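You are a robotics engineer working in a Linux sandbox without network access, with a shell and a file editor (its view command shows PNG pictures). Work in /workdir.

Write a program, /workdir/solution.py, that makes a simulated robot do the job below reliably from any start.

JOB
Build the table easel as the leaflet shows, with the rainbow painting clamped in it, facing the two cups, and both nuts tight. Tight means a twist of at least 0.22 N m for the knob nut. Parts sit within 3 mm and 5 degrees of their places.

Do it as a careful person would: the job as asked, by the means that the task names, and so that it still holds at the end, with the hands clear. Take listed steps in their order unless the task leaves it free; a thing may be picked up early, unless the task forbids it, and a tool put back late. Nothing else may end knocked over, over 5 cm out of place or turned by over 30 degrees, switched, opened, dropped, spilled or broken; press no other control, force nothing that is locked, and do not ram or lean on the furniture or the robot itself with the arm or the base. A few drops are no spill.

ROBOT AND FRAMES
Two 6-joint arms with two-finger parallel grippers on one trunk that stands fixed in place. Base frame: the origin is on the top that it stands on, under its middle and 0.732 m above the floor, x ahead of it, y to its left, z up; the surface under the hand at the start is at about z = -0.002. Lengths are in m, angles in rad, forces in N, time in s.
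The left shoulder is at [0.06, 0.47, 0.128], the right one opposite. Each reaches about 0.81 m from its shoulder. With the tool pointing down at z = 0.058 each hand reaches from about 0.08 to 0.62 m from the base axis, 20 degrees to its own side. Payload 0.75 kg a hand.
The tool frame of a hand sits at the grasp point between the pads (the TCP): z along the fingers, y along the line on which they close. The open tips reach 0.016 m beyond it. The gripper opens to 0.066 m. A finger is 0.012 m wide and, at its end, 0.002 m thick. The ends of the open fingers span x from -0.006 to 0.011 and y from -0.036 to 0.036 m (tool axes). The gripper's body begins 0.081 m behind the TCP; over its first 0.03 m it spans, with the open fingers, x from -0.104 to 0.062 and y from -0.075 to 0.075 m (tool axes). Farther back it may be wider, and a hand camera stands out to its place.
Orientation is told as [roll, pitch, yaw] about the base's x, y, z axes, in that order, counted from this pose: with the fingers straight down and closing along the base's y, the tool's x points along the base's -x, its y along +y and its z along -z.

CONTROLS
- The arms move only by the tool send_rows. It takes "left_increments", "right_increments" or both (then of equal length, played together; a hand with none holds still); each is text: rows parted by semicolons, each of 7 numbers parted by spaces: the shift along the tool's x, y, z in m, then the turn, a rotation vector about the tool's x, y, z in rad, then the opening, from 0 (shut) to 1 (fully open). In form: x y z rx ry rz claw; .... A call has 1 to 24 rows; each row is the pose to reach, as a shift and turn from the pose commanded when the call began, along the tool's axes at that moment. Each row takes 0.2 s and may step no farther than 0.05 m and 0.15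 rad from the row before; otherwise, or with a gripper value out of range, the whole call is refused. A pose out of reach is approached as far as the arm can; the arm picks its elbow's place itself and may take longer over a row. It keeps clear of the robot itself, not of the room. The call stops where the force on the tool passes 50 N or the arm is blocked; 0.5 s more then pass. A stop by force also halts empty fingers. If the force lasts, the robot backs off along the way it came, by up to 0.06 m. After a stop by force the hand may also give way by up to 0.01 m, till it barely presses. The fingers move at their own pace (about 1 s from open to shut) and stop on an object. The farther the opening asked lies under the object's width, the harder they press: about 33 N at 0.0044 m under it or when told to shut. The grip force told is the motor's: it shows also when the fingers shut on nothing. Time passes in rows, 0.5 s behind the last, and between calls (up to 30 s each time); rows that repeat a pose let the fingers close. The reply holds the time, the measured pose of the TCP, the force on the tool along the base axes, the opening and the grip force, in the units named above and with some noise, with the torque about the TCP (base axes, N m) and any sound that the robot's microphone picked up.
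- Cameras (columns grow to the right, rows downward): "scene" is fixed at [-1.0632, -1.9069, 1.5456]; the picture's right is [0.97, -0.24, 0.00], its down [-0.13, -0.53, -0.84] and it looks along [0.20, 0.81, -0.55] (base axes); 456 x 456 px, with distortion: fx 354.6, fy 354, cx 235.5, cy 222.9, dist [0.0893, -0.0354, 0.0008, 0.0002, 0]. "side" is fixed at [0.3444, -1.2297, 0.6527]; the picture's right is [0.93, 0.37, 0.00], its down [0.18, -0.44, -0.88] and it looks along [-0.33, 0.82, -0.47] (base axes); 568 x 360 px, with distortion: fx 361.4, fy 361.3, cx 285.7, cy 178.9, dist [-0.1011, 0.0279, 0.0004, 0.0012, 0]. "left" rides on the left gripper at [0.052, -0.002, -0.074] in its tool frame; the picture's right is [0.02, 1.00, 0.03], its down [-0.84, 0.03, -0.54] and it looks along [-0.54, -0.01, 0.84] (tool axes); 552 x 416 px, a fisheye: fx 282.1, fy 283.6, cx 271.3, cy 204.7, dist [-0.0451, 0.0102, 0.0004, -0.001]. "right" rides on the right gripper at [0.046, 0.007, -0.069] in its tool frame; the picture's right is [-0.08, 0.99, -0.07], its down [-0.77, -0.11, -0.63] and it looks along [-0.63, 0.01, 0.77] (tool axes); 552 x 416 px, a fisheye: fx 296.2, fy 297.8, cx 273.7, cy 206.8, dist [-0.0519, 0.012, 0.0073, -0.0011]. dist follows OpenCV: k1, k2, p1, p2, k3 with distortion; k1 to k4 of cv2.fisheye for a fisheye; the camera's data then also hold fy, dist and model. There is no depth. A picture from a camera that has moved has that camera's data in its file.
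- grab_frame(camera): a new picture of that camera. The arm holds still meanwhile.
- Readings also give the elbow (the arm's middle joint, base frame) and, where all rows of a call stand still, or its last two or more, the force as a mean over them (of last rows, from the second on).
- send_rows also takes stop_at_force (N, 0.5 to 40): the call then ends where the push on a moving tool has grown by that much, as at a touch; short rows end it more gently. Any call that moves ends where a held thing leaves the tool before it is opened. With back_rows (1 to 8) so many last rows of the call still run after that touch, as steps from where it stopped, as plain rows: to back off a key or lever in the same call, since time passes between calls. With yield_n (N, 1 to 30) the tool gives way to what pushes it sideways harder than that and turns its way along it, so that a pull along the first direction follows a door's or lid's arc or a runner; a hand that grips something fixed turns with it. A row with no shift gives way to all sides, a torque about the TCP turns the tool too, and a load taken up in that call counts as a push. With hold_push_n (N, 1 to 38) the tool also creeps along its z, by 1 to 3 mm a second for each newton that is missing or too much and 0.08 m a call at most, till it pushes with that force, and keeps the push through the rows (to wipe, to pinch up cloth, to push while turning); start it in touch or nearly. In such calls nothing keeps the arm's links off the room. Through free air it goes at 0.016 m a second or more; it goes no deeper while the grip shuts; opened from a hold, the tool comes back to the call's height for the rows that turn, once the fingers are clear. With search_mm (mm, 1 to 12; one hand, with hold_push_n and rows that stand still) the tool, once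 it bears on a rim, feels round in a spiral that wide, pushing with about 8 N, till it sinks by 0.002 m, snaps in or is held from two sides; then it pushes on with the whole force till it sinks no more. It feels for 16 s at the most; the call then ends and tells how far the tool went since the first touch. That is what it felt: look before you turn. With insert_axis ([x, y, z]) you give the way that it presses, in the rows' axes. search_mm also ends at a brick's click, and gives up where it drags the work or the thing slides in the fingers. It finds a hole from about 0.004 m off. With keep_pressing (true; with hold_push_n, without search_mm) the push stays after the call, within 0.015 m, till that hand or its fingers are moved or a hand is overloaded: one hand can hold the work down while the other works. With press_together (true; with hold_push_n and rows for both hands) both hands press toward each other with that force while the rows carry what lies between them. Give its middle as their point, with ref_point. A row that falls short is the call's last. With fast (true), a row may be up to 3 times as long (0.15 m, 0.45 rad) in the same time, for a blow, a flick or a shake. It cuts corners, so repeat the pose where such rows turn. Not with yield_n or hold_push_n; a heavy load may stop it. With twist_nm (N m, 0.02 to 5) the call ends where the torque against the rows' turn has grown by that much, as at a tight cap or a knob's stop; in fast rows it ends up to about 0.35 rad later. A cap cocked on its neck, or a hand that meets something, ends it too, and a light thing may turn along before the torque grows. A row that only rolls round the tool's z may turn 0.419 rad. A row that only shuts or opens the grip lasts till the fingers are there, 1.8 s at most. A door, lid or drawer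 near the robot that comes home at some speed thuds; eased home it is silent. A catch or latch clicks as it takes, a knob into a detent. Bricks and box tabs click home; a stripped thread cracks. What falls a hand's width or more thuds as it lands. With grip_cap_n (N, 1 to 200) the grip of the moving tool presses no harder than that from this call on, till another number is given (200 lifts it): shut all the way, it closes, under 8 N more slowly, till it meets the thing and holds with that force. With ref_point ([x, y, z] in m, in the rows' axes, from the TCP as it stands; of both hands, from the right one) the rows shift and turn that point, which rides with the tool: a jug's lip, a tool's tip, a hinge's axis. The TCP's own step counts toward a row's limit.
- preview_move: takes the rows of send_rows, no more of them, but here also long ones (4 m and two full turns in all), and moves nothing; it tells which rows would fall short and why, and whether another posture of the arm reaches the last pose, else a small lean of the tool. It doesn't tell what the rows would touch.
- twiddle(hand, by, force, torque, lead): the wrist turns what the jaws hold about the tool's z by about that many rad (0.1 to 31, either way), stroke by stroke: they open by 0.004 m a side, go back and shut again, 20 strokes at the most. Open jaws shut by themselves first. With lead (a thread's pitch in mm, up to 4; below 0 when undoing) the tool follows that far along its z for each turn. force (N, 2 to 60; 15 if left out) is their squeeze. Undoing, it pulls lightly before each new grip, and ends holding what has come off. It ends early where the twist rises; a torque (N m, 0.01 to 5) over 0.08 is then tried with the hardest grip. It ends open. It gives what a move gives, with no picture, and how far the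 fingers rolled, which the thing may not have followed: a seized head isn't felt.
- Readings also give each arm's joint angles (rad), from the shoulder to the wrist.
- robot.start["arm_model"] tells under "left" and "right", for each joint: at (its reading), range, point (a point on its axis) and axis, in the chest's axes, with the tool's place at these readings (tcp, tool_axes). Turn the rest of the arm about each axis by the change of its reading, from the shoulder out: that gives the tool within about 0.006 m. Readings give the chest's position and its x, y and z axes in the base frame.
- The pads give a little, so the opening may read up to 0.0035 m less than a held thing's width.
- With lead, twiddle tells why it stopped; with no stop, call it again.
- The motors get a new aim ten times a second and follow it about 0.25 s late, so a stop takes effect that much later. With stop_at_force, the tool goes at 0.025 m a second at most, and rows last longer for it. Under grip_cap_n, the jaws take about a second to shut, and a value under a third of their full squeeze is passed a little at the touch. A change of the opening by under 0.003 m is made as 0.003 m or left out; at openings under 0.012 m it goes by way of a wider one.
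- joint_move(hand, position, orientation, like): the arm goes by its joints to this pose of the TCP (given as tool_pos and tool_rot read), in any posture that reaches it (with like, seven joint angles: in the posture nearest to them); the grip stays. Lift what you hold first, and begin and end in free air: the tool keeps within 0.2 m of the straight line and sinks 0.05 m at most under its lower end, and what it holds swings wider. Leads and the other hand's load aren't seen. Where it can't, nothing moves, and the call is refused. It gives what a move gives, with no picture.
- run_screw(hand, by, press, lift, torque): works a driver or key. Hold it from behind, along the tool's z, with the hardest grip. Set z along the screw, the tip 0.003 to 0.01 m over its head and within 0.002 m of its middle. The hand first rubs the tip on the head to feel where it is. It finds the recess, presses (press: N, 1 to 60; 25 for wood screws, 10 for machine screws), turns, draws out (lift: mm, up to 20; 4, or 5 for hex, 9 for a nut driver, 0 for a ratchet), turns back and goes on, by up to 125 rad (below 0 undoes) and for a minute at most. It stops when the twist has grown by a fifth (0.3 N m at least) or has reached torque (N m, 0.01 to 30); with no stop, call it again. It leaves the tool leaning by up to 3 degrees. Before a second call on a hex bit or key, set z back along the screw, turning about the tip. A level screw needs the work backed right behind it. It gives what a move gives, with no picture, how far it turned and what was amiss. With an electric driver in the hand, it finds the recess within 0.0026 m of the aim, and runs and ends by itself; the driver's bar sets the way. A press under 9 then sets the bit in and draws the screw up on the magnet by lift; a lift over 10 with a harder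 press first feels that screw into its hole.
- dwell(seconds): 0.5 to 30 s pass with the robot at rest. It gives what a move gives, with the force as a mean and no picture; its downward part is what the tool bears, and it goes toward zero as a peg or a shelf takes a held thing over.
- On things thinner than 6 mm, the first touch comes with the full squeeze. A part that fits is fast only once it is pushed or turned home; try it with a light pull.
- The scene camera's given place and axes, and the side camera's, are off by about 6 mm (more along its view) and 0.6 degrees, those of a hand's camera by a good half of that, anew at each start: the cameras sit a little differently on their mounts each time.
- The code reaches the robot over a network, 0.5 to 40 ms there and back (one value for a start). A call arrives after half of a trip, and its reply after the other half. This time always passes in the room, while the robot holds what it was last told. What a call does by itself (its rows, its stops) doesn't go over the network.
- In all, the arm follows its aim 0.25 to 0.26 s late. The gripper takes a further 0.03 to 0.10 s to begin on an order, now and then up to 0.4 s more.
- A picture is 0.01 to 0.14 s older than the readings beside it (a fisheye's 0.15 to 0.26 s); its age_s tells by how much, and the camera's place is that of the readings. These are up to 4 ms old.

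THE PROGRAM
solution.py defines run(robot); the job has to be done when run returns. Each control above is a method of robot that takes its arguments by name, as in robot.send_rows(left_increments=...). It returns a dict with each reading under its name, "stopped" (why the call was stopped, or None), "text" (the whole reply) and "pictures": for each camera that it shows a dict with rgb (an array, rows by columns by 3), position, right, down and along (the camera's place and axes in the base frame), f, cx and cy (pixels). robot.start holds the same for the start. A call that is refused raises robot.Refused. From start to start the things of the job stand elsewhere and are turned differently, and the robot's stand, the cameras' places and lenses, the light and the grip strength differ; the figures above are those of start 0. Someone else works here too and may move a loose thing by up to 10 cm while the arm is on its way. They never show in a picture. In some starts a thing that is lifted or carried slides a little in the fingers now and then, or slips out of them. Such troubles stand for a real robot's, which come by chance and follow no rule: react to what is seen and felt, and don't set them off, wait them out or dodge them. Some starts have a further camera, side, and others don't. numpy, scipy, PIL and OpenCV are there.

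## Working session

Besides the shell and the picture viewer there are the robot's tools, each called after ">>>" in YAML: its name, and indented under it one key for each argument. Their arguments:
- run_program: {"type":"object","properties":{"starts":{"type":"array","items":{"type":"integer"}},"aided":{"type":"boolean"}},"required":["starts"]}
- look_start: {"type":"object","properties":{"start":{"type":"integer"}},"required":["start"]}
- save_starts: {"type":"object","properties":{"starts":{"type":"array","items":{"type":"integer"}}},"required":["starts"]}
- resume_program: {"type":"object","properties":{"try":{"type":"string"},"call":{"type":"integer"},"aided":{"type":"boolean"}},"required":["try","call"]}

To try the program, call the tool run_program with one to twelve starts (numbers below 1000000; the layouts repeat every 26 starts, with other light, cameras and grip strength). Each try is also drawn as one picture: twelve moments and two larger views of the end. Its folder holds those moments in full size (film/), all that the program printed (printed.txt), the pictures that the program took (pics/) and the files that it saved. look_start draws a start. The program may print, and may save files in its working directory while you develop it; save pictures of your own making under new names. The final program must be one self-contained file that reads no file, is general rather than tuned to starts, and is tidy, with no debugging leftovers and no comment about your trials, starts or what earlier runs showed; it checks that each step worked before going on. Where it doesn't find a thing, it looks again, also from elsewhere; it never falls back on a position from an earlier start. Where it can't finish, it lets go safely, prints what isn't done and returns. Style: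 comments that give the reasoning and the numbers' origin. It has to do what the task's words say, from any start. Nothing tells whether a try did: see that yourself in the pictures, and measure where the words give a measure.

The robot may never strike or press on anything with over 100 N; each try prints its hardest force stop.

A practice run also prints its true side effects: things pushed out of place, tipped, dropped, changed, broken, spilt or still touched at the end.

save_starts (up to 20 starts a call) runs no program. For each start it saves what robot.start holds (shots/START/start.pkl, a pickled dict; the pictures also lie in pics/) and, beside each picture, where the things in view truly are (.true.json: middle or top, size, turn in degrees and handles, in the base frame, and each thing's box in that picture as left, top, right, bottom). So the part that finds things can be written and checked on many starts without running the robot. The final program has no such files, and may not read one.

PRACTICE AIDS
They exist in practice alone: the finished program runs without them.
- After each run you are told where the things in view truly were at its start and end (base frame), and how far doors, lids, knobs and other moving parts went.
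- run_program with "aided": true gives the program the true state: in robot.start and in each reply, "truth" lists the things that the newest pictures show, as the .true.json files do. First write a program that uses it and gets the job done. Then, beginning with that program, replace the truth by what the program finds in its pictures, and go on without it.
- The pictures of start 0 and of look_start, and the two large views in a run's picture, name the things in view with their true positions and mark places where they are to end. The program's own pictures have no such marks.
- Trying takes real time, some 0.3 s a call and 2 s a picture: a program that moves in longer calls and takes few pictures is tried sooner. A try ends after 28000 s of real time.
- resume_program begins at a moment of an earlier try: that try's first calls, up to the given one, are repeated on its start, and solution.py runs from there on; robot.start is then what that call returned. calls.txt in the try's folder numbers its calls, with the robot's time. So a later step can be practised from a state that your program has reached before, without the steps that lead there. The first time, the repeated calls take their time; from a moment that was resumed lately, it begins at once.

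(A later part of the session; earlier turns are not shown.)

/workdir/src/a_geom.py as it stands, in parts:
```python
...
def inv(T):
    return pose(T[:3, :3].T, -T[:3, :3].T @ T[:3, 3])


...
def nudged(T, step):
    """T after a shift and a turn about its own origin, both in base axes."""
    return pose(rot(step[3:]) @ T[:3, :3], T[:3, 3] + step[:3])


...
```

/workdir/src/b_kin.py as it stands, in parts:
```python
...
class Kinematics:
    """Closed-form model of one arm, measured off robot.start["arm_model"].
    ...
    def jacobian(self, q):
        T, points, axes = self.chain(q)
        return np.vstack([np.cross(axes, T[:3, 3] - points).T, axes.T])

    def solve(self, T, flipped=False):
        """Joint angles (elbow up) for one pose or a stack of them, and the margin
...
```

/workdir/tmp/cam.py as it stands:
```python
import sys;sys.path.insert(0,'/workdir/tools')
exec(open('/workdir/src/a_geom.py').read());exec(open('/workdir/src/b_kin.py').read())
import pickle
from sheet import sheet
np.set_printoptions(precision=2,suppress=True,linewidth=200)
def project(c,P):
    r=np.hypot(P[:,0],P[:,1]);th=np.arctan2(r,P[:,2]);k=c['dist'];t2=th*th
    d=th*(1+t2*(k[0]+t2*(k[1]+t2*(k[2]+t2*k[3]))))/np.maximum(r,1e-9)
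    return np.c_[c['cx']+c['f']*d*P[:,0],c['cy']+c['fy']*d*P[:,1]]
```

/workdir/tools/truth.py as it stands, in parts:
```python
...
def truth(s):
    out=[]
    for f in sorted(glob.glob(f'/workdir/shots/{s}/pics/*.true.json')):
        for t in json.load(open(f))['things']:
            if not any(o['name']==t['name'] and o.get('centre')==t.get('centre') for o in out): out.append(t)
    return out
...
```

View /workdir/start0/pics/000_side.png

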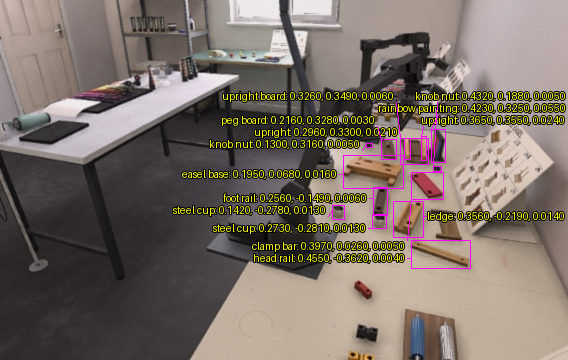

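View /workdir/tmp/lay1.png

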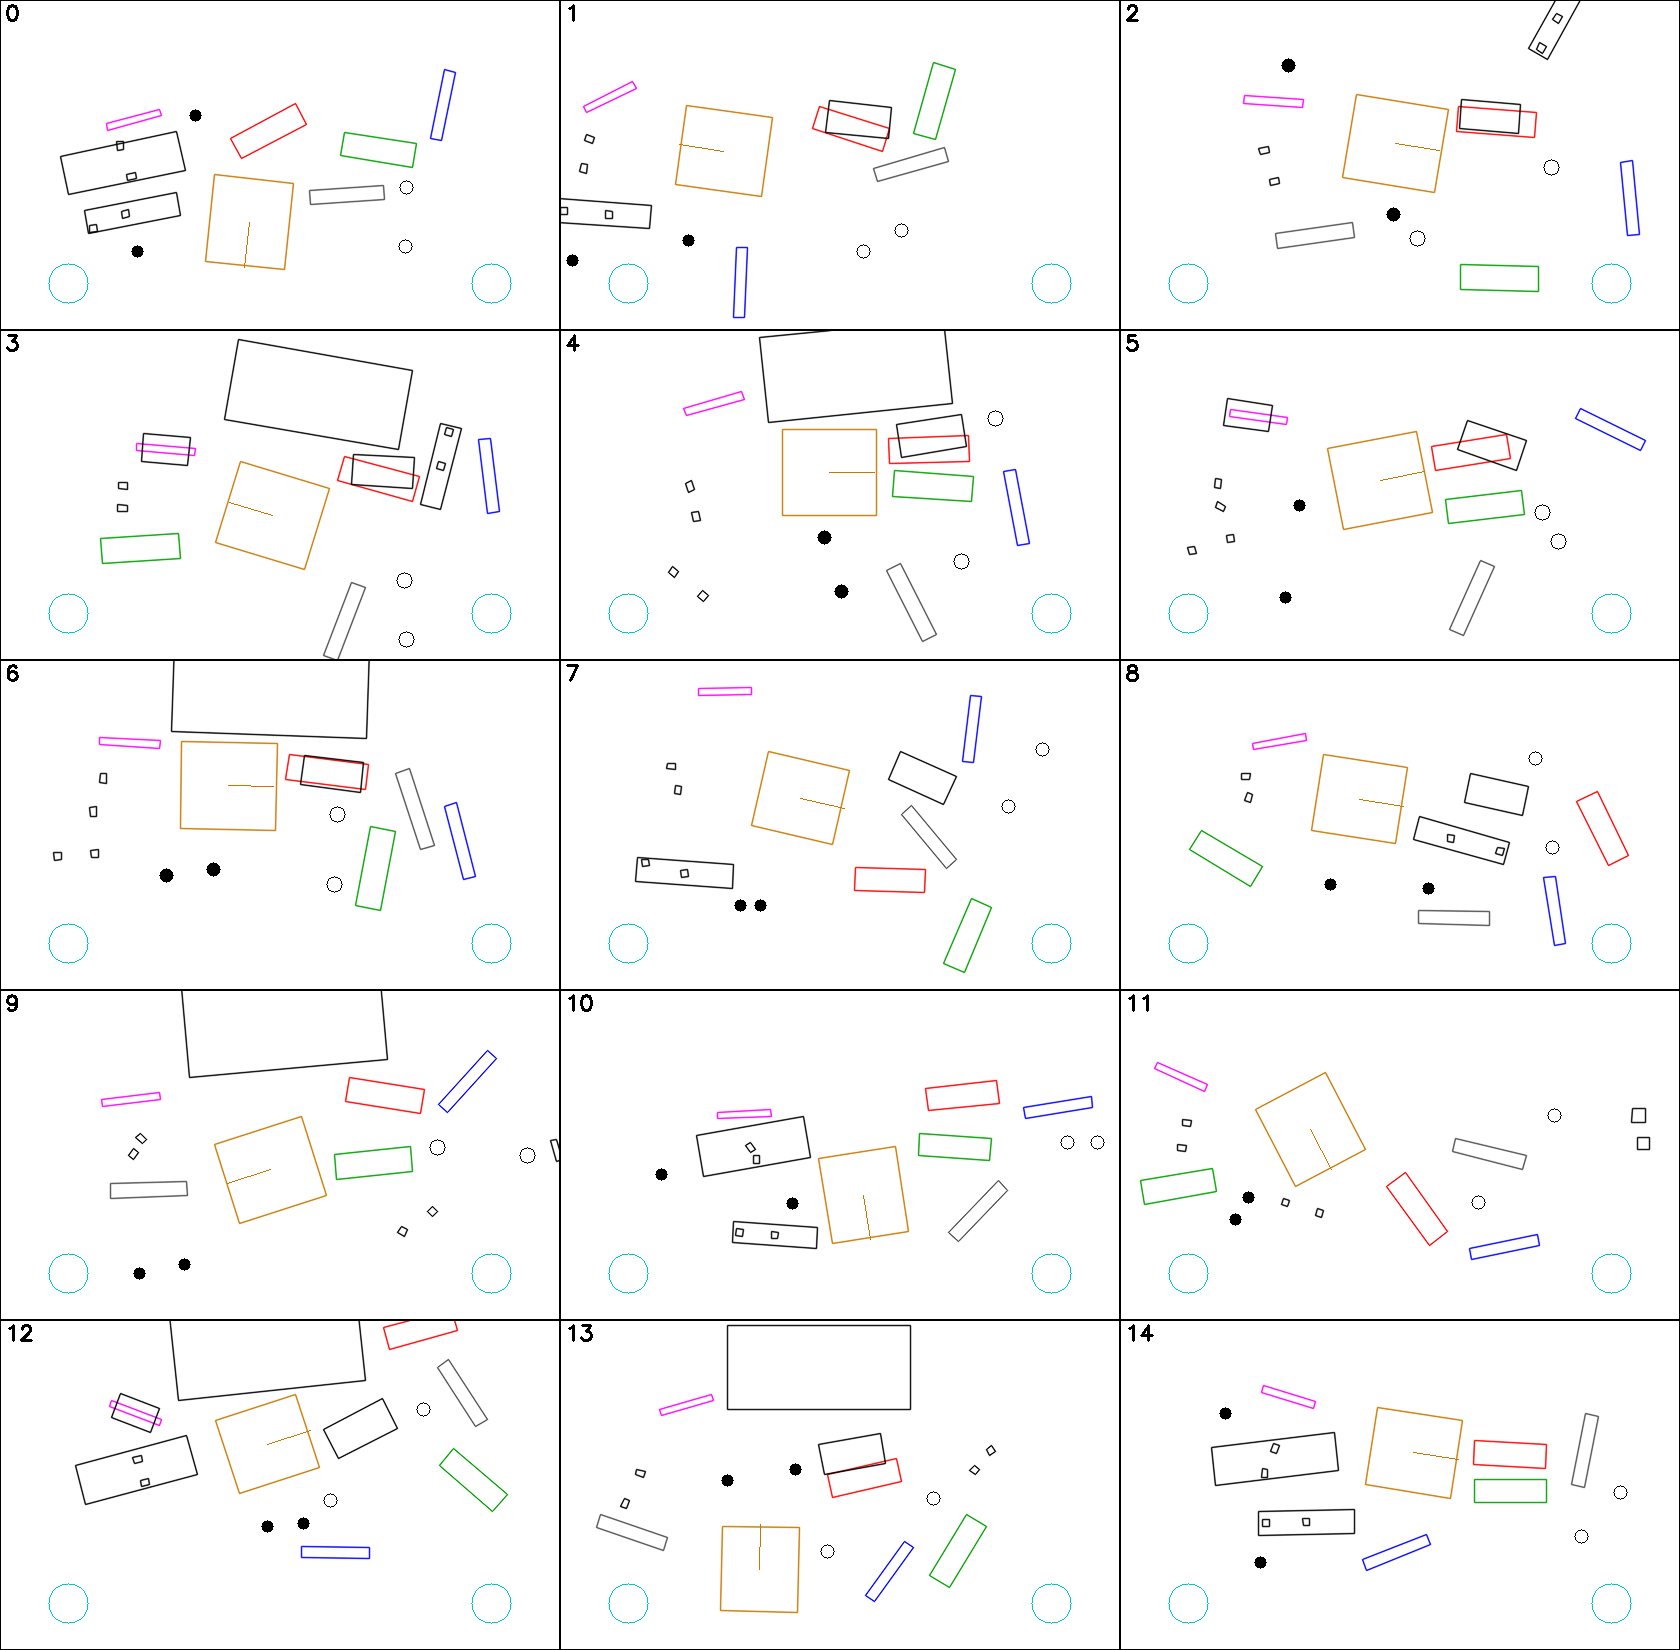

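View /workdir/tmp/lay2.png

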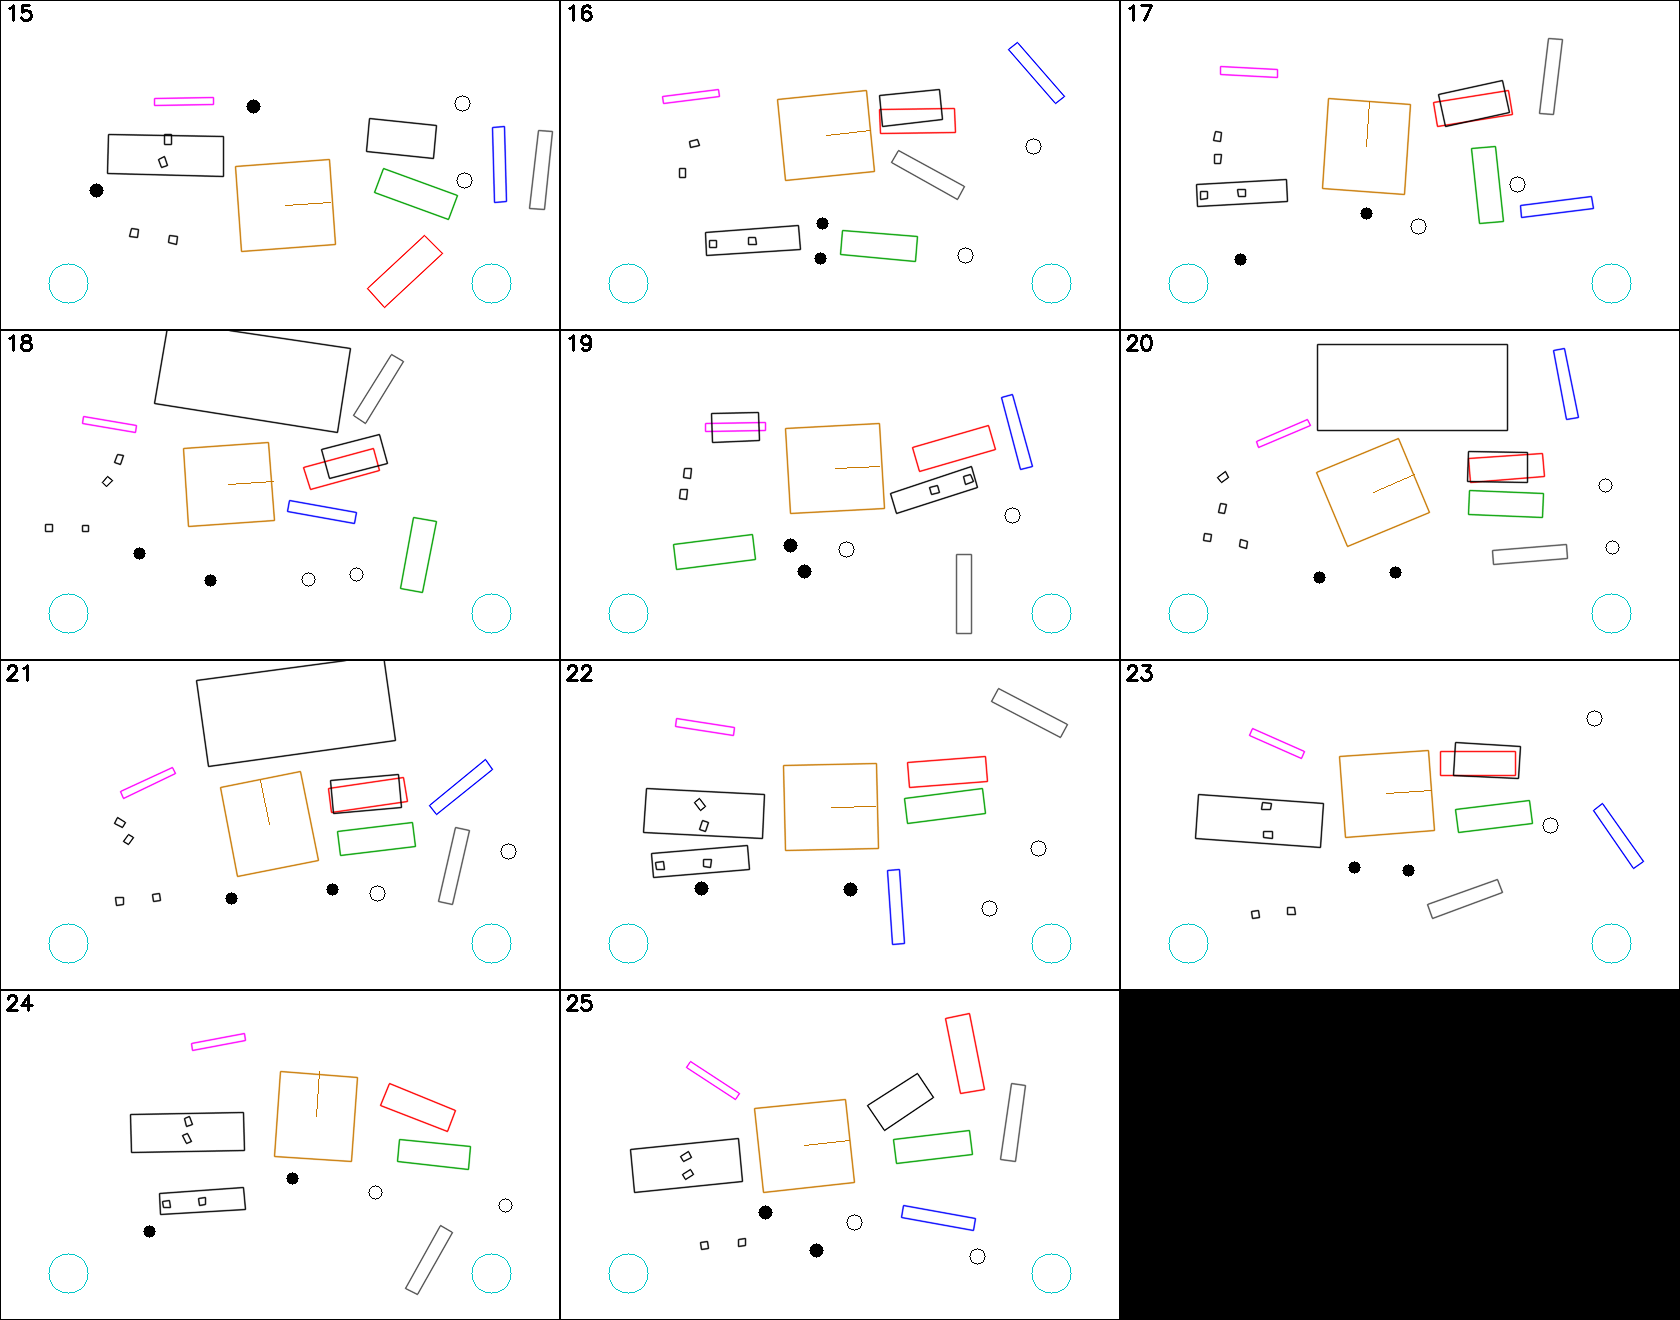

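View /workdir/tmp/a.png

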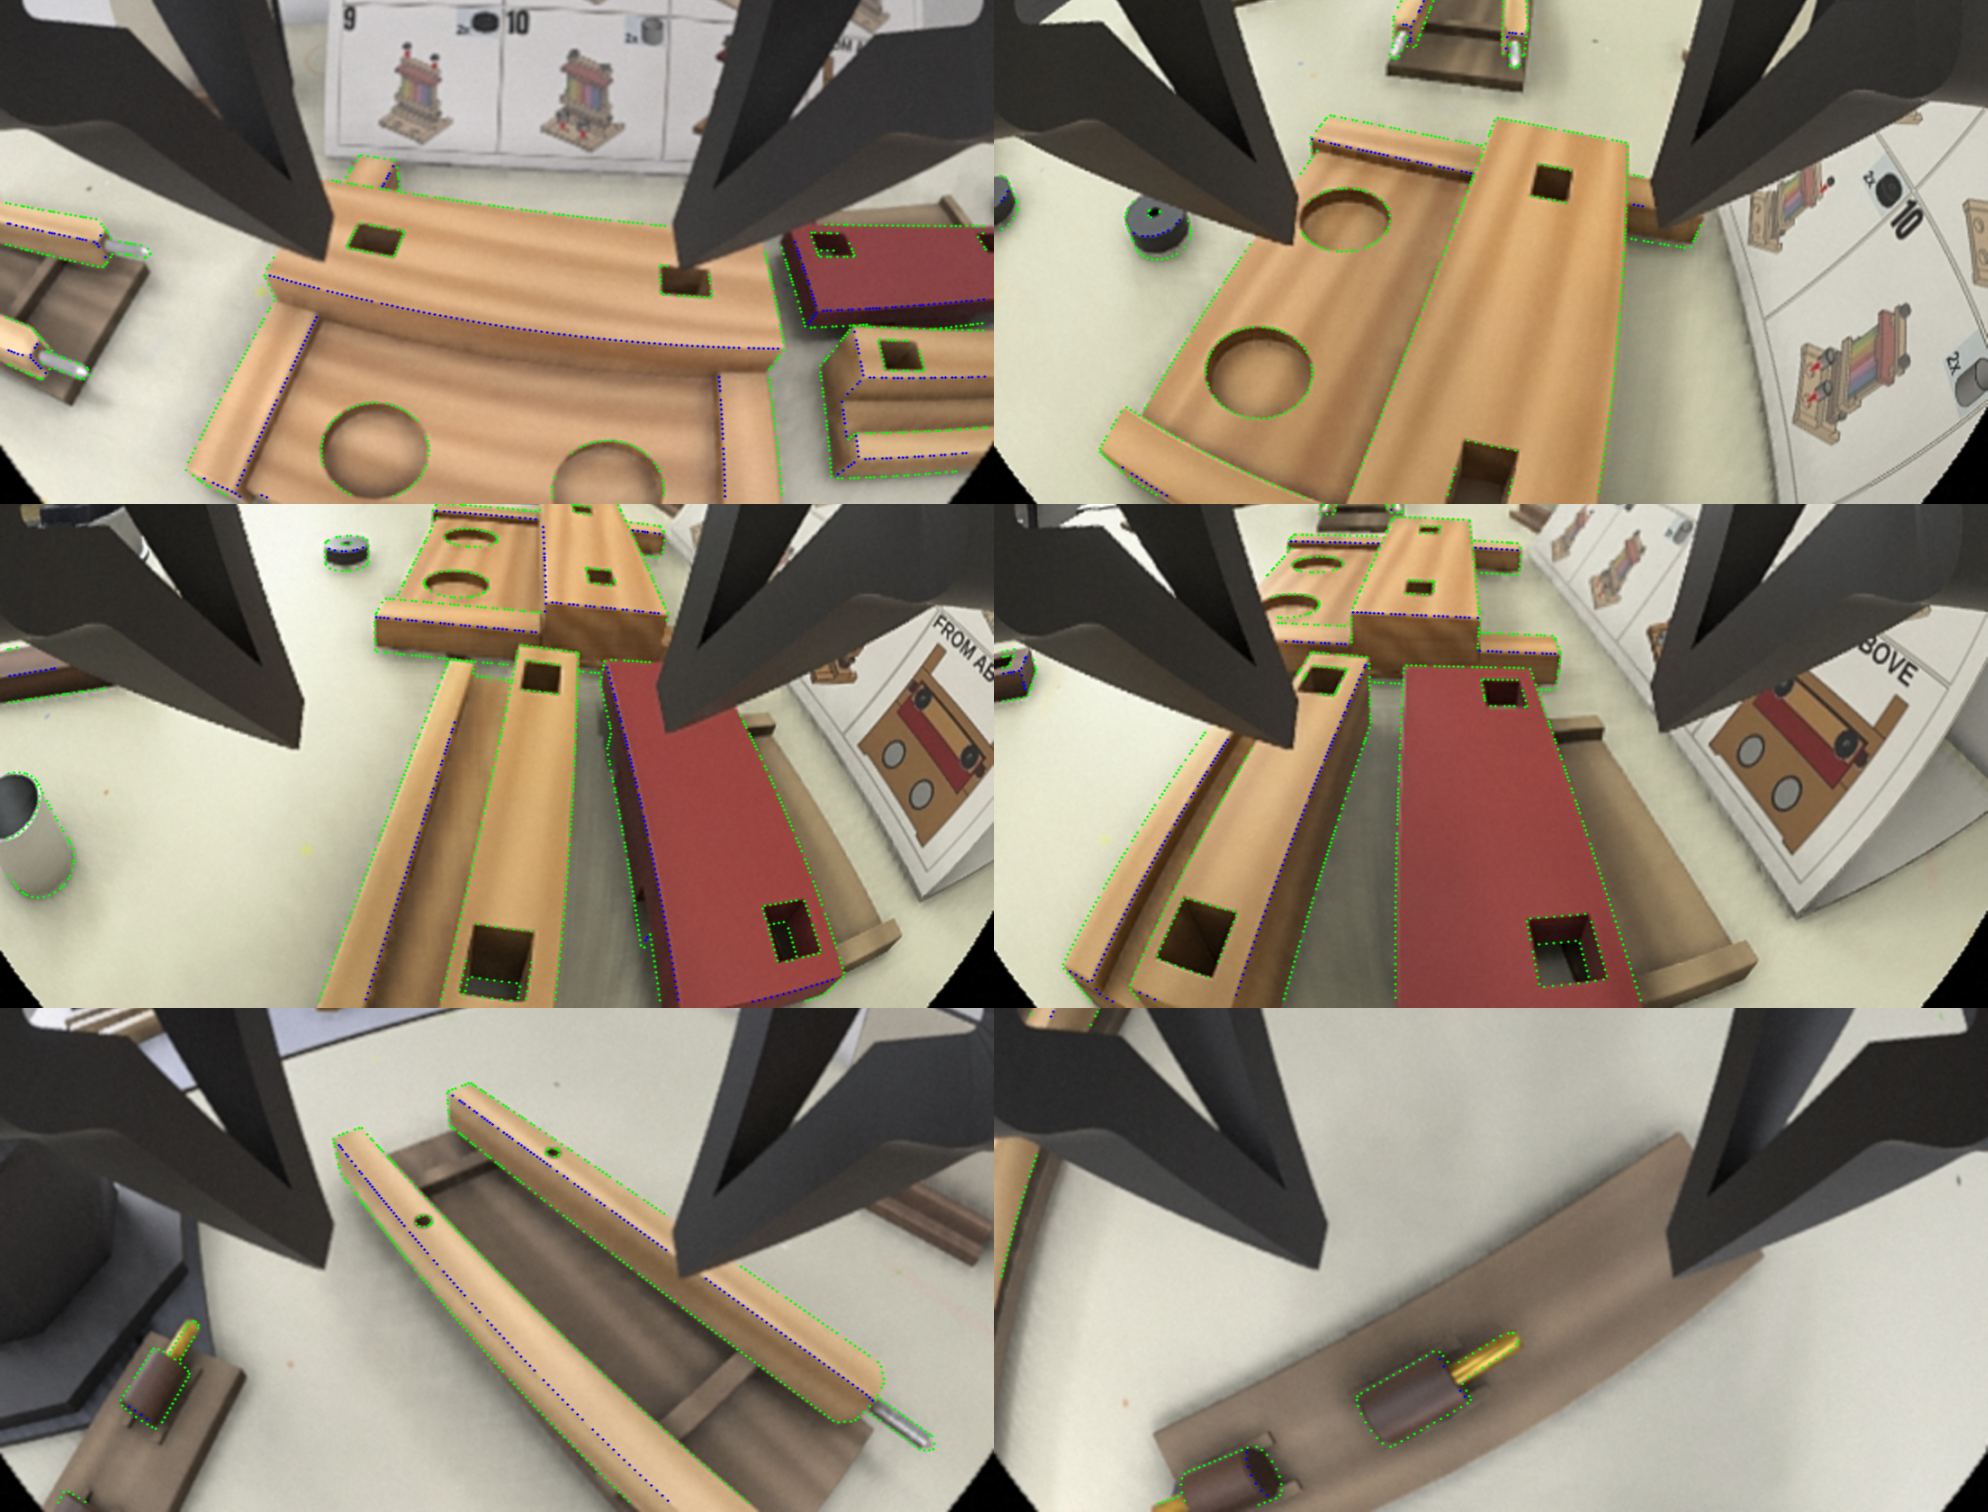

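```bash
cd /workdir && cat exp/e1.py exp/e2.py exp/e3.py tmp/c1.py tmp/c2.py tmp/fing.py; python3 -c "
import sys;sys.path.insert(0,'tools')
from truth import truth
for t in truth(4): print(t)
"; cat shots/4/pics/000_scene.true.json | head -c 1500
```

```text
def run(robot):
    L,R=XArm(robot,'left'),XArm(robot,'right')
    for a in (L,R): print(gap(a.k.forward(a.q),a.T), a.k.solve(a.T)[0]-a.q)
    tr=robot.start['truth']
    def th(n,i=0): return np.array([t for t in tr if t['name']==n][i]['centre'])
    try:
        R.via(pose(TOOL_DOWN,[.3,-.4,.28]))
        def views(a,n,i,specs):
            p=th(n,i);y0=heading(p-a.k.shoulder)
            for tilt,az,dist in specs:
                y=y0+az*DEG;d=rot(y*Z)@np.array([math.sin(tilt*DEG),0,-math.cos(tilt*DEG)])
                if a.via(a.look(p,d,dist,y),.17): a.snap(f'{n}{i}')
        views(L,'easel base',0,[(0,60,.24),(0,-30,.2),(20,60,.22),(25,0,.2),(25,-50,.2),(30,100,.22)])
        views(L,'upright',0,[(0,35,.2),(0,-55,.2),(-20,35,.15),(20,90,.17),(25,-55,.2)])
        views(L,'ledge peg',1,[(0,0,.14),(-20,0,.14),(0,90,.14)])
        views(L,'knob nut',0,[(0,0,.13),(30,0,.14)])
        L.via(pose(TOOL_DOWN,[.3,.4,.28]))
        views(R,'easel base',0,[(0,-60,.24),(25,0,.2),(25,40,.2)])
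        views(R,'ledge',0,[(0,-45,.17),(25,-45,.17),(30,45,.19),(30,0,.17),(-20,-45,.17)])
        views(R,'clamp bar',0,[(0,-45,.17),(35,-45,.17),(35,45,.19)])
        views(R,'foot rail',0,[(0,30,.16),(30,0,.16)])
        views(R,'head rail',0,[(0,80,.16),(30,60,.16)])
        views(R,'steel cup',1,[(0,0,.14),(30,0,.15)])
        for p in ([.64,-.075,.18],[.63,-.165,.18],[.59,-.075,.115],[.58,-.165,.115],[.54,-.085,.05],[.53,-.175,.05]):
            T=R.look(p,[.6,-.06,-.8],.125,-.1)
            if R.via(T,.2): R.snap('leaf')
        R.via(pose(TOOL_DOWN,[.3,-.2,.2]),.25)
        R.log.append('steps')
        for ax in range(3):
            for sg in (1,-1):
                for i in range(10): R.line(moved(R.aim,np.eye(3)[ax]*sg*.0015))
    finally: dump(L,R)

def run(robot):
    L,R=XArm(robot,'left'),XArm(robot,'right')
    def sp(a,hd,r=.27,z=.29,tilt=-8):
        y=hd*DEG*(1 if a is R else -1)
        return pose(rot(y*Z)@rot(-tilt*DEG*Y)@TOOL_DOWN,np.r_[(a.k.shoulder+rot(y*Z)@X*r)[:2],z])
    try:
        for a in (L,R): a.joint(sp(a,-22))
        for a in (L,R):
            for hd in (-22,8,38,66,94):
                if hd!=-22: a.joint(sp(a,hd))
                a.snap('survey')
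            a.joint(sp(a,50,.40,.24,0));a.snap('near')
            a.joint(sp(a,20,.33,.2,15),claw=.4);a.snap('half')
            a.joint(sp(a,0,.25,.25,25),claw=0);a.rows([a.aim]*3);a.snap('shut')
    finally: dump(L,R)

def run(robot):
    np.set_printoptions(precision=4,suppress=True)
    L,R=XArm(robot,'left'),XArm(robot,'right')
    def pr(n): print(n,'aim',L.aim[:3,3],'at',L.T[:3,3],L.F,L.w,L.o['left_grasp_force'])
    try:
        R.joint(R.look([.3,.05,.02],[.1,.7,-.7],.3,1.3))
        L.joint(pose(TOOL_DOWN,[.31,.117,.09]),claw=.75);L.snap();R.snap();pr('above')
        o=L.line(pose(TOOL_DOWN,[.31,.117,.0]),step=.005,stop_at_force=6);pr('touch');print(o['text'][:300])
        L.aim=L.T.copy();L.rows([L.aim]);pr('hold')
        L.line(moved(L.aim,Z*.004));pr('up');L.snap();R.snap()
        L.rows([L.aim],claw=0);pr('shut');L.snap();R.snap()
        L.line(moved(L.aim,[-.04,.06,0]),step=.01);pr('drag');L.snap();R.snap()
        L.line(nudged(L.aim,np.array([-.06,-.02,0,0,0,.7])),step=.01);pr('turn');L.snap();R.snap()
        print([t for t in R.pics[-1]['truth'] if t['name']=='easel base'])
        L.line(moved(L.aim,[0,0,.04]),step=.01);pr('lift');L.snap();R.snap()
        print([t for t in R.pics[-1]['truth'] if t['name']=='easel base'])
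        L.line(moved(L.aim,[0,0,-.04]),step=.005);pr('down')
        L.rows([L.aim],claw=.75);L.line(moved(L.aim,Z*.1))
    finally: dump(L,R)
exec(open('/workdir/tmp/cal.py').read())
import time;t=time.time()
d=pickle.load(open('/workdir/runs/006_start4/log.pkl','rb'));d2=pickle.load(open('/workdir/runs/007_start4/log.pkl','rb'))
P=prep(d['left']['pics']+d['right']['pics']+d2['left']['pics']+d2['right']['pics'])
B,N=bodies_of(truth(4))
for i,p in enumerate(P):
    C=coarse(p,p['C0'],B,np.array([.006]*3+[.04]*3));p['qual']=0
    if C is None: continue
    p['C'],p['qual'],p['H']=fine(p,C,B);g=gap(p['C0'],p['C']);R=p['T'][:3,:3]
    print(i,p['h'][0],p['tag'],'%.2f'%p['qual'],g[:3]*1e3,R.T@g[3:]/DEG)
print(time.time()-t)
pickle.dump(P,open('/workdir/tmp/P4.pkl','wb'))
sheet([overlay(P[i],P[i]['C'],B) for i in(2,16,21,24)],2)
exec(open('/workdir/tmp/cal.py').read())
P=pickle.load(open('/workdir/tmp/P4.pkl','rb'))
D0.update(sp=62.5,cy=76,cx=39,rear=72,front=110,cr=19,tf=106);SH={k:f() for k,f in shapes(D0).items()}
T=truth(4);B,N=bodies_of(T);s=B[0].size;print(s)
for p in P:
    if p['qual']>0:
        C0=nudged(p['C0'],np.r_[0,0,0,p['T'][:3,2]*(-4 if p['h']=='left' else -8.5)*DEG])
        C=coarse(p,C0,B,np.array([.006]*3+[.03]*3))
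        if C is not None:
            r=fine(p,C,B);r0=fine(p,p['C'],B);p['C'],p['qual'],p['H']=r if r[1]>r0[1] else r0
ups=[t for t in T if t['name']=='upright'];pegs=[t for t in T if t['name']=='ledge peg']
def sc(b):
    v=0
    for p in [P[i] for i in(0,2,7,9,10,16,38,39,40)]:
        E=alledges(p,p['C'],[b])
        if E: off,w=search(p,E,4);v+=(w*np.exp(-off**2/8)).sum()
    return v
for t,ys in zip(ups+pegs,[range(-100,-70)]*2+[[-129],[51]]):
    sh=SH[t['name']];c=[]
    for y in ys: R=frame(rot(y*DEG*Z)@X,Z);c.append(Body(sh,pose(R,t['centre']-R@sh.middle*s),s))
    B.append(max(c,key=sc));N.append(t['name'])
for i,y in((-2,51),(-1,-129)): R=frame(rot(y*DEG*Z)@X,Z);B[i].T=pose(R,B[i].middle-R@B[i].shape.middle*s)
CEN=[b.middle for b in B]
for i in(5,6,7,8,9,10,11,12,37):
    p=P[i];C0=nudged(p['C0'],np.r_[-.005,0,0,p['T'][:3,2]*-4*DEG]);p['C'],p['qual'],p['H']=fine(p,coarse(p,C0,B,np.array([.005]*3+[.04]*3)),B)
Q=[p for p in P if p['qual']>.4]
ba(Q,B,N,D0,list(D0),(6,5,4,4,3,3,2,2,1.5,1.5),[b.T for b in B])
print({k:round(float(v),2) for k,v in D0.items()});print([(i,round(p['qual'],2)) for i,p in enumerate(P) if p['qual']<.7])
pickle.dump((Q,D0,[b.T for b in B],N,s),open('/workdir/tmp/P4b.pkl','wb'))
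sheet([overlay(P[i],P[i]['C'],B)[:560] for i in(2,16,19,24,8,11)],2,f=.9)
exec(open('/workdir/tmp/cam.py').read())
cams=[]
for s in range(12):
    d=pickle.load(open(f'/workdir/runs/007_start{s}/log.pkl','rb'))
    for h in d:
        P=d[h]['pics'];g=lambda p:p['c']['rgb'].astype(np.float32).mean(2)
        cams.append((d[h]['mount'],P[0]['c'],[(np.mean([p['w'] for p in P[:6]]),np.mean([g(p) for p in P[:6]],0)),(P[6]['w'],g(P[6])),(P[7]['w'],g(P[7]))]))
V=np.array([[10,0,13],[-3,0,13],[-26,7,-55],[10,1,13],[20,22,-34.]])
E=[(0,1,6),(1,2,20),(3,4,20)]
def pts(V,w):
    out=[];dirs=[];sg=[]
    for side in(1,-1):
        for k,(a,b,n) in enumerate(E):
            if w<.01 and k<2: continue
            t=np.linspace(.2 if k==0 else .06,.8 if k==0 else 1,n)[:,None]
            out.append(((V[a]*(1-t)+V[b]*t)*MM+[0,w/2,0])*[1,side,1]);dirs.append(np.tile(unit(V[b]-V[a])*[1,side,1]*side*(1 if k<2 else -1),(n,1)))
    return np.vstack(out),np.vstack(dirs)
M=np.zeros((len(cams),6))
def uvs(i,V,m,w):
    T=inv(nudged(cams[i][0],m));P,D=pts(V,w);u=project(cams[i][1],apply(T,P));t=unit(project(cams[i][1],apply(T,P+D*1e-4))-u)
    return u,np.c_[-t[:,1],t[:,0]]
V0=V.copy()
for R in(35,25,15,8,4,3,3):
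    obs=[]
    for i,(m,c,ims) in enumerate(cams):
        for w,g in ims:
            u,n=uvs(i,V,M[i],w);d=np.arange(-R,R+.01,.25);q=u[:,None]+n[:,None]*d[:,None]
            pr=ndimage.map_coordinates(g if 1 else np.minimum(g,110),[q[...,1],q[...,0]],order=1,mode='nearest');gr=ndimage.gaussian_filter1d(pr,4,order=1,axis=1)
            k=gr.argmax(1);obs.append((i,w,u+n*d[k][:,None],n,gr.max(1)>2))
    def res(x):
        V_=x[:15].reshape(5,3);M_=x[15:].reshape(-1,6)
        r=[((uvs(i,V_,M_[i]*MM,w)[0]-t)*n).sum(1)*ok for i,w,t,n,ok in obs]
        r=np.concatenate(r);res.r=r;c=R/6
        return np.r_[r*W,(M_/[2.5,2.5,2.5,4,4,4]).ravel(),((V_-V0)/np.array([[30,30,30],[30,30,30],[30,30,.01],[30,30,30],[30,30,.01]])).ravel(),(V_[0,2]-V_[1,2])*10,(V_[0,2]-V_[3,2])*100,(V_[0,0]-V_[3,0])*100]
    x=np.r_[V.ravel(),M.ravel()/MM]
    for it in range(3):
        W=1;res(x);W=1/np.sqrt(1+(res.r/(R/8))**2)
        r0=res(x);J=np.zeros((len(r0),len(x)))
        own=np.concatenate([np.full(len(t),i) for i,w,t,n,ok in obs]+[np.repeat(np.arange(len(cams)),6),np.full(18,-1)])
        for j in range(15): e=x.copy();e[j]+=1e-3;J[:,j]=(res(e)-r0)/1e-3
        for j in range(6):
            e=x.copy();e[15+j::6]+=1e-3;dd=(res(e)-r0)/1e-3
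            for i in range(len(cams)): J[own==i,15+6*i+j]=dd[own==i]
        x-=np.linalg.lstsq(J,r0,rcond=None)[0]
    res(x);V=x[:15].reshape(5,3);M=x[15:].reshape(-1,6)*MM;print(R,np.median(abs(res.r)))
print(V);print((M/MM).std(0),(M/MM).mean(0));print((M/MM)[:8])
pickle.dump((V,M),open('/workdir/tmp/fing.pkl','wb'))

k=0
import collections;acc=collections.defaultdict(list)
for i,w,t,n,ok in obs: acc[round(w,2)].append(res.r[k:k+len(t)]);k+=len(t)
for w,v in acc.items(): print(w,np.median(v,0).reshape(2,-1)[:,::2])
out=[]
for i in(2,5):
  for w,g in cams[i][2]:
    im=cv2.resize(np.dstack([(255*(g/255)**.5).astype(np.uint8)]*3),None,fx=3,fy=3,interpolation=cv2.INTER_CUBIC)
    u=uvs(i,V,M[i],w)[0]
    for p in u: cv2.circle(im,tuple(int(round(a*3+1)) for a in p),1,(255,0,0),-1)
    out.append(cv2.getRectSubPix(im,(560,480),tuple(u[0]*3+[90,150])))
sheet(out,3,flip=False)
{'name': 'easel base', 'centre': [0.373, 0.023, 0.015], 'size': [0.21, 0.191, 0.038], 'yaw': -90.0, 'tilt': 0, 'foot_top_z': [-0.004, 0.034], 'box': [92, 2, 337, 190]}
{'name': 'upright', 'centre': [0.274, 0.32, 0.024], 'size': [0.021, 0.015, 0.267], 'yaw': 9.0, 'tilt': 90, 'foot_top_z': [0.013, 0.034], 'box': [380, 9, 575, 98]}
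{'name': 'upright', 'centre': [0.341, 0.333, 0.024], 'size': [0.021, 0.015, 0.267], 'yaw': 21.0, 'tilt': 90, 'foot_top_z': [0.013, 0.034], 'box': [383, 72, 563, 144]}
{'name': 'ledge peg', 'centre': [0.151, 0.37, 0.012], 'size': [0.017, 0.017, 0.045], 'yaw': -39.0, 'tilt': 90, 'foot_top_z': [0.003, 0.021], 'box': [509, -58, 551, -4]}
{'name': 'ledge peg', 'centre': [0.098, 0.305, 0.012], 'size': [0.017, 0.017, 0.045], 'yaw': 140.0, 'tilt': 90, 'foot_top_z': [0.003, 0.021]}
{'name': 'foot rail', 'centre': [0.084, -0.159, 0.005], 'size': [0.177, 0.034, 0.017], 'yaw': -153.0, 'tilt': 0, 'foot_top_z': [-0.004, 0.013], 'box': [52, -96, 118, -47]}
{'name': 'ledge', 'centre': [0.342, -0.207, 0.013], 'size': [0.177, 0.057, 0.034], 'yaw': -94.0, 'tilt': 0, 'foot_top_z': [-0.004, 0.03], 'box': [-18, 35, 118, 139]}
{'name': 'rainbow painting', 'centre': [0.525, 0.28, 0.058], 'size': [0.134, 0.017, 0.107], 'yaw': 106.0, 'tilt': 0, 'foot_top_z': [0.005, 0.112], 'box': [360, 218, 482, 297]}
{'name': 'clamp bar', 'centre': [0.423, -0.198, 0.01], 'size': [0.177, 0.057, 0.023], 'yaw': -88.0, 'tilt': 0, 'foot_top_z': [-0.002, 0.021], 'box': [7, 114, 119, 177]}
{'name': 'head rail', 'centre': [0.294, -0.392, 0.003], 'size': [0.168, 0.027, 0.013], 'yaw': -169.0, 'tilt': 0, 'foot_top_z': [-0.004, 0.009], 'box': [-53, 33, 12, 139]}
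{'name': 'steel cup', 'centre': [0.493, -0.345, 0.012], 'size': [0.038, 0.038, 0.032], 'yaw': 36.0, 'tilt': 0, 'foot_top_z': [-0.004, 0.028], 'box': [-2, 176, 25, 200]}
{'name': 'steel cup', 'centre': [0.174, -0.269, 0.012], 'size': [0.038, 0.038, 0.032], 'yaw': 176.0, 'tilt': 0, 'foot_top_z': [-0.004, 0.028], 'box': [-12, -52, 27, -3]}
{'name': 'knob nut', 'centre': [0.108, -0.004, 0.004], 'size': [0.033, 0.033, 0.015], 'yaw': -44.0, 'tilt': 0, 'foot_top_z': [-0.004, 0.011]}
{'name': 'knob nut', 'centre': [0.227, 0.034, 0.004], 'size': [0.033, 0.033, 0.015], 'yaw': -20.0, 'tilt': 0, 'foot_top_z': [-0.004, 0.011], 'box': [211, -55, 250, -20]}
{'name': 'clamp rest', 'centre': [0.454, -0.203, 0.002], 'size': [0.146, 0.073, 0.012], 'yaw': -81.0, 'tilt': 0, 'foot_top_z': [-0.004, 0.008], 'box': [27, 148, 104, 185]}
{'name': 'leaflet', 'centre': [0.599, -0.035, 0.126], 'size': [0.412, 0.189, 0.26], 'yaw': -84.0, 'tilt': 0, 'foot_top_z': [-0.004, 0.257], 'box': [30, 191, 363, 441]}
{"time_s": 0.0, "things": [{"name": "easel base", "centre": [0.373, 0.023, 0.015], "size": [0.21, 0.191, 0.038], "yaw": -90.0, "tilt": 0, "foot_top_z": [-0.004, 0.034], "box": [338, 216, 373, 249]}, {"name": "upright", "centre": [0.274, 0.32, 0.024], "size": [0.021, 0.015, 0.267], "yaw": 9.0, "tilt": 90, "foot_top_z": [0.013, 0.034], "box": [331, 179, 341, 209]}, {"name": "upright", "centre": [0.341, 0.333, 0.024], "size": [0.021, 0.015, 0.267], "yaw": 21.0, "tilt": 90, "foot_top_z": [0.013, 0.034], "box": [340, 178, 351, 208]}, {"name": "ledge peg", "centre": [0.151, 0.37, 0.012], "size": [0.017, 0.017, 0.045], "yaw": -39.0, "tilt": 90, "foot_top_z": [0.003, 0.021]}, {"name": "ledge peg", "centre": [0.098, 0.305, 0.012], "size": [0.017, 0.017, 0.045], "yaw": 140.0, "tilt": 90, "foot_top_z": [0.003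, 0.021]}, {"name": "foot rail", "centre": [0.084, -0.159, 0.005], "size": [0.177, 0.034, 0.017], "yaw": -153.0, "tilt": 0, "foot_top_z": [-0.004, 0.013], "box": [296, 245, 324, 259]}, {"name": "ledge", "centre": [0.342, -0.207, 0.013], "size": [0.177, 0.057, 0.034], "yaw": -94.0, "tilt": 0, "foot_top_z": [-0.004, 0.03], "box": [349, 250, 361, 280]}, {"name": "rainbow painting", "centre": [0.525, 0.28, 0.058], "size": [0.134, 0.017, 0.107], "yaw": 106.0, "tilt": 0, "foot_top_z": [0.005, 0.112], "box": [373, 193, 386, 210]}, {"name": "clamp bar", "centre": [0.423, -0.198, 0.01], "size": [0.177, 0.057, 0.023], "yaw": -88.0, "tilt": 0, "foot_top_z": [-0.002, 0.021], "box": [360, 250, 3
```

```bash
cd /workdir && cat > tmp/r1.py <<'EOF'
exec(open('/workdir/tmp/cal.py').read())
Q,D,BT,N,s=pickle.load(open('/workdir/tmp/P4b.pkl','rb'))
print({k:round(float(v),2) for k,v in D.items()})
st=pickle.load(open('/workdir/shots/4/start.pkl','rb'))
V,M=pickle.load(open('/workdir/tmp/fing.pkl','rb'))
d=pickle.load(open('/workdir/runs/007_start4/log.pkl','rb'))
for hi,h in enumerate(('left','right')):
    k=Kinematics(st['arm_model'][h],np.array(st['chest position']))
    m=nudged(d[h]['mount'],M[8+hi]);print(h,M[8+hi]*1e3)
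    for p in Q:
        if p['h']!=h: continue
        q,_=k.solve(p['C']@inv(m));qa,_=k.solve(p['aim'])
        J=k.jacobian(q);A=np.eye(6);A[:3,3:]=np.cross(np.eye(3),p['C'][:3,3]-p['T'][:3,3]).T;J=A@J
        sg=np.sqrt(np.diag(np.linalg.inv(J.T@p['H']@J)))
        print('%-12s %.2f'%(p['tag'],p['qual']),p['q'],np.round((q-p['q'])*1e3).astype(int),np.round(sg*1e3).astype(int),np.round((qa-p['q'])*1e3).astype(int))
EOF
python3 tmp/r1.py
```

```text
{'sp': 62.08, 'bhx': 10.28, 'bhy': 7.29, 'bf': 29.89, 'bb': 29.77, 'rw': 21.25, 'rh': 19.54, 'rear': 69.69, 'front': 111.85, 'tray': 14.03, 'tf': 108.08, 'cx': 40.06, 'cy': 78.17, 'cr': 18.87, 'fhx': 10.87, 'fhy': 7.8, 'lb': 13.89, 'lf': 10.87, 'ls': 14.02, 'll': 20.66, 'lw': 10.83, 'lhx': 10.49, 'lhy': 7.45, 'cb': 14.25, 'ct': 12.67, 'clx': 48.44, 'chx': 10.93, 'chy': 7.99, 'hr': 4.28, 'nr': 15.01, 'nh': 3.15, 'ci': 16.82, 'ul': 224.93, 'uc': 3.27, 'ucl': 5.05, 'sr': 2.8, 'ph': 68.85, 'pr': 3.02, 'pk': 24.22, 'pp': 2.28}
left [-3.49 -2.25  0.67 -1.13  2.46  0.13]
easel base0  0.91 [-0.97  0.76  0.57 -0.    1.81 -1.05] [ 23 -41  70 -66 -32 -24] [2 5 9 3 6 1] [-6  1  4  0 -7 -8]
easel base0  0.90 [-0.97  0.77  0.73  0.    1.66  0.52] [ 22 -18  25 -68 -12 -29] [1 2 3 1 2 1] [  6 -16  -7  -3   7   6]
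easel base0  0.88 [-1.16  0.52  1.15  0.34  1.38 -1.3 ] [ 20 -18  14 -68  -6 -26] [1 2 3 2 3 2] [-6 -9  1 -1 -4 -7]
easel base0  0.89 [-0.96  0.23  1.67  0.01  0.8  -0.  ] [ 19 -13   7 -66  -3 -27] [1 1 2 2 2 3] [ 5 10  4 -5 -2  3]
easel base0  0.85 [-0.74  0.42  1.37 -0.42  1.16  1.23] [ 23 -11  10 -73   0 -21] [1 1 2 1 2 1] [ 3  6  8 -5 -2  4]
upright0     0.87 [-0.61 -0.29  2.15 -0.01  1.26 -0.59] [ 33  -6 -10 -67  16 -16] [3 4 4 2 4 4] [ -2  14  -2  12   8 -13]
upright0     0.83 [-0.61 -0.28  2.14 -0.01  1.28  0.96] [ 32 -10  -3 -72   5 -17] [1 1 1 1 1 2] [-9  8  5  5 -3 -4]
upright0     0.62 [-0.44  0.1   1.97 -0.15  1.38 -0.39] [ 29 -13  10 -64  -6 -10] [2 3 3 2 3 3] [-3  7  5  7  5  4]
upright0     0.85 [-0.95 -0.19  2.2   0.34  1.25 -2.04] [ 22 -12   2 -60   5 -29] [2 3 2 2 2 3] [-1 17 -2  5  5 -4]
upright0     0.80 [-0.07 -0.42  2.36 -0.48  1.2   1.69] [ 43  -1  -6 -69  19  -7] [2 2 1 1 2 3] [ -7  12  -3  13  -3 -11]
ledge peg1   0.72 [-1.35 -0.46  2.54  0.01  1.05 -0.01] [ 15 -18  -2 -65  12 -34] [2 1 1 1 2 3] [  5  19   1 -12   0   6]
ledge peg1   0.66 [-1.35 -0.1   2.29  0.01  1.28 -0.01] [ 22 -12  -1 -71   7 -25] [3 2 3 2 4 4] [  5  12   6 -10   1   9]
ledge peg1   0.84 [-1.26 -0.52  2.58  0.01  1.06 -1.48] [ 15 -20   0 -61  11 -38] [3 2 2 2 2 4] [ 6 16 -2 -9  4  0]
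knob nut0    0.87 [-1.46  0.56  1.32  0.01  1.25 -0.  ] [ 16 -13   9 -66  -6 -31] [1 1 1 1 1 1] [ -6   5   5 -10  -2   2]
knob nut0    0.91 [-1.47  0.18  1.99  0.02  0.44 -0.01] [ 15 -10   2 -59  -1 -37] [1 1 1 4 1 5] [  1   7   9 -24  -6  13]
survey       0.81 [-0.12 -0.18  1.58 -0.02  1.89  0.02] [ 47   4  11 -76 -15   2] [4 8 7 2 5 4] [-25  -4  -4  19   3 -19]
survey       0.84 [-0.65 -0.19  1.58 -0.    1.89  0.01] [ 32  -4  -9 -69   9 -20] [3 4 5 1 4 3] [-12   1  -4   3   6 -10]
survey       0.88 [-1.15 -0.19  1.58  0.    1.88  0.01] [ 23 -10   0 -67   5 -28] [3 3 4 1 3 4] [-5  5 -8 -2 10 -7]
survey       0.91 [-1.65 -0.2   1.59  0.02  1.88 -0.01] [ 17 -13   6 -68  -2 -31] [4 5 7 2 4 5] [ 10  10 -13 -16   8   7]
near         0.81 [-0.88  0.13  1.37  0.    1.65 -0.01] [ 25 -13   9 -66   3 -25] [2 2 3 1 3 2] [  7  14 -16  -3   2   7]
right [ 3.46 -1.62 -7.85 -5.19 -0.73  0.54]
easel base0  0.89 [ 0.99  0.34  1.5   0.    0.86 -0.01] [ 30  11 -13 -73  -9 -97] [2 1 3 4 3 4] [ 1  6  8  3 -8 -4]
easel base0  0.86 [ 0.81  0.48  1.27  0.37  1.13 -1.  ] [ 33  13 -18 -75  -3 -92] [1 2 3 2 3 1] [-1  8  4  5 -5 -5]
ledge0       0.85 [0.73 0.15 1.77 0.01 1.21 0.76] [ 32   5  -7 -75 -12 -93] [1 1 2 1 2 2] [ 0  7  9 -5 -8  9]
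ledge0       0.86 [ 1.02 -0.05  2.13 -0.49  0.89  1.33] [ 33   8 -11 -76  -7 -93] [1 1 2 2 2 3] [ 5 15  0 -2 -1 10]
ledge0       0.80 [ 0.36 -0.07  2.15  0.62  0.94 -1.52] [ 37   2  -5 -75 -10 -92] [1 1 1 1 1 1] [-2  3  3 -7 -2  6]
ledge0       0.87 [ 0.73 -0.24  2.37  0.02  0.47 -0.03] [ 36   4  -9 -79  -6 -91] [1 1 1 4 3 5] [ 3 11 -1  2  1 -4]
ledge0       0.84 [0.59 0.41 1.44 0.2  1.56 0.59] [ 31   3  -5 -73 -12 -94] [1 2 2 1 2 1] [-3  6  8 -4 -6 -3]
clamp bar0   0.79 [0.62 0.36 1.47 0.01 1.3  0.76] [ 31   3  -4 -76 -13 -93] [2 2 3 3 3 4] [ 5 11  3 -5 -6  9]
clamp bar0   0.87 [ 0.97  0.13  2.   -0.75  0.85  1.58] [ 32   5 -10 -74  -5 -97] [1 1 1 2 2 2] [ 4  9  3 -2  0  1]
clamp bar0   0.86 [ 0.26  0.11  1.98  0.74  0.92 -1.59] [ 35   2  -3 -76 -11 -92] [1 1 1 1 1 1] [  1  11  -3 -10   0   4]
foot rail0   0.86 [ 1.5  -0.02  2.07 -0.01  1.09 -0.51] [ 35  16 -23 -73  -1 -89] [2 2 2 2 3 3] [ -2   5   5  14  -4 -11]
foot rail0   0.82 [ 1.48 -0.43  2.6   0.    0.45 -0.03] [  28   14  -17  -60  -10 -109] [2 1 1 5 1 6] [ -4   2   5  23   0 -14]
head rail0   0.78 [ 0.35 -0.24  2.3   0.01  1.06 -1.38] [ 42   2  -3 -75  -5 -84] [1 1 1 1 1 2] [  0   9   4 -10  -1   7]
head rail0   0.86 [-0.27 -0.28  2.48  0.62  1.06 -1.98] [ 42  -8   2 -78 -10 -85] [1 1 2 1 1 1] [  6   7  -2 -13  -7   8]
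steel cup1   0.79 [ 1.04 -0.26  2.36 -0.    1.02 -0.02] [ 33   9 -13 -68  -9 -99] [1 1 1 1 1 2] [ 1 18 -1  3  0  3]
steel cup1   0.76 [ 1.01 -0.8   2.79  0.03  0.61 -0.07] [ 47  14 -11 -83 -15 -74] [3 1 1 4 1 5] [1 9 0 6 5 3]
survey       0.77 [-0.39 -0.18  1.58  0.02  1.89 -0.01] [ -54   90  -27  -35  -22 -191] [12 17 21  8 14 10] [ 10 -11  -3 -21   3  10]
survey       0.87 [ 0.12 -0.19  1.59  0.01  1.89 -0.01] [ 51  15 -28 -83   8 -79] [4 6 7 2 4 4] [ 20   0 -10 -12   1  14]
survey       0.89 [ 0.65 -0.2   1.59  0.01  1.88 -0.01] [ 41  10 -10 -71  -7 -84] [3 2 3 2 2 4] [ 12   8 -16  -5  10   5]
survey       0.91 [ 1.16 -0.2   1.59 -0.01  1.89  0.  ] [ 34  15 -17 -69  -8 -90] [3 2 2 1 2 3] [ -3  10 -18   5   6  -3]
survey       0.86 [ 1.64 -0.2   1.6  -0.01  1.89  0.01] [ 23  22 -28 -67  -6 -97] [3 2 3 2 3 3] [ -3  10 -20  12   6  -9]
near         0.86 [ 0.88  0.13  1.36  0.    1.65 -0.  ] [ 35  11 -12 -75  -7 -91] [1 2 3 1 2 2] [-3  6 -4  0  0  2]
```

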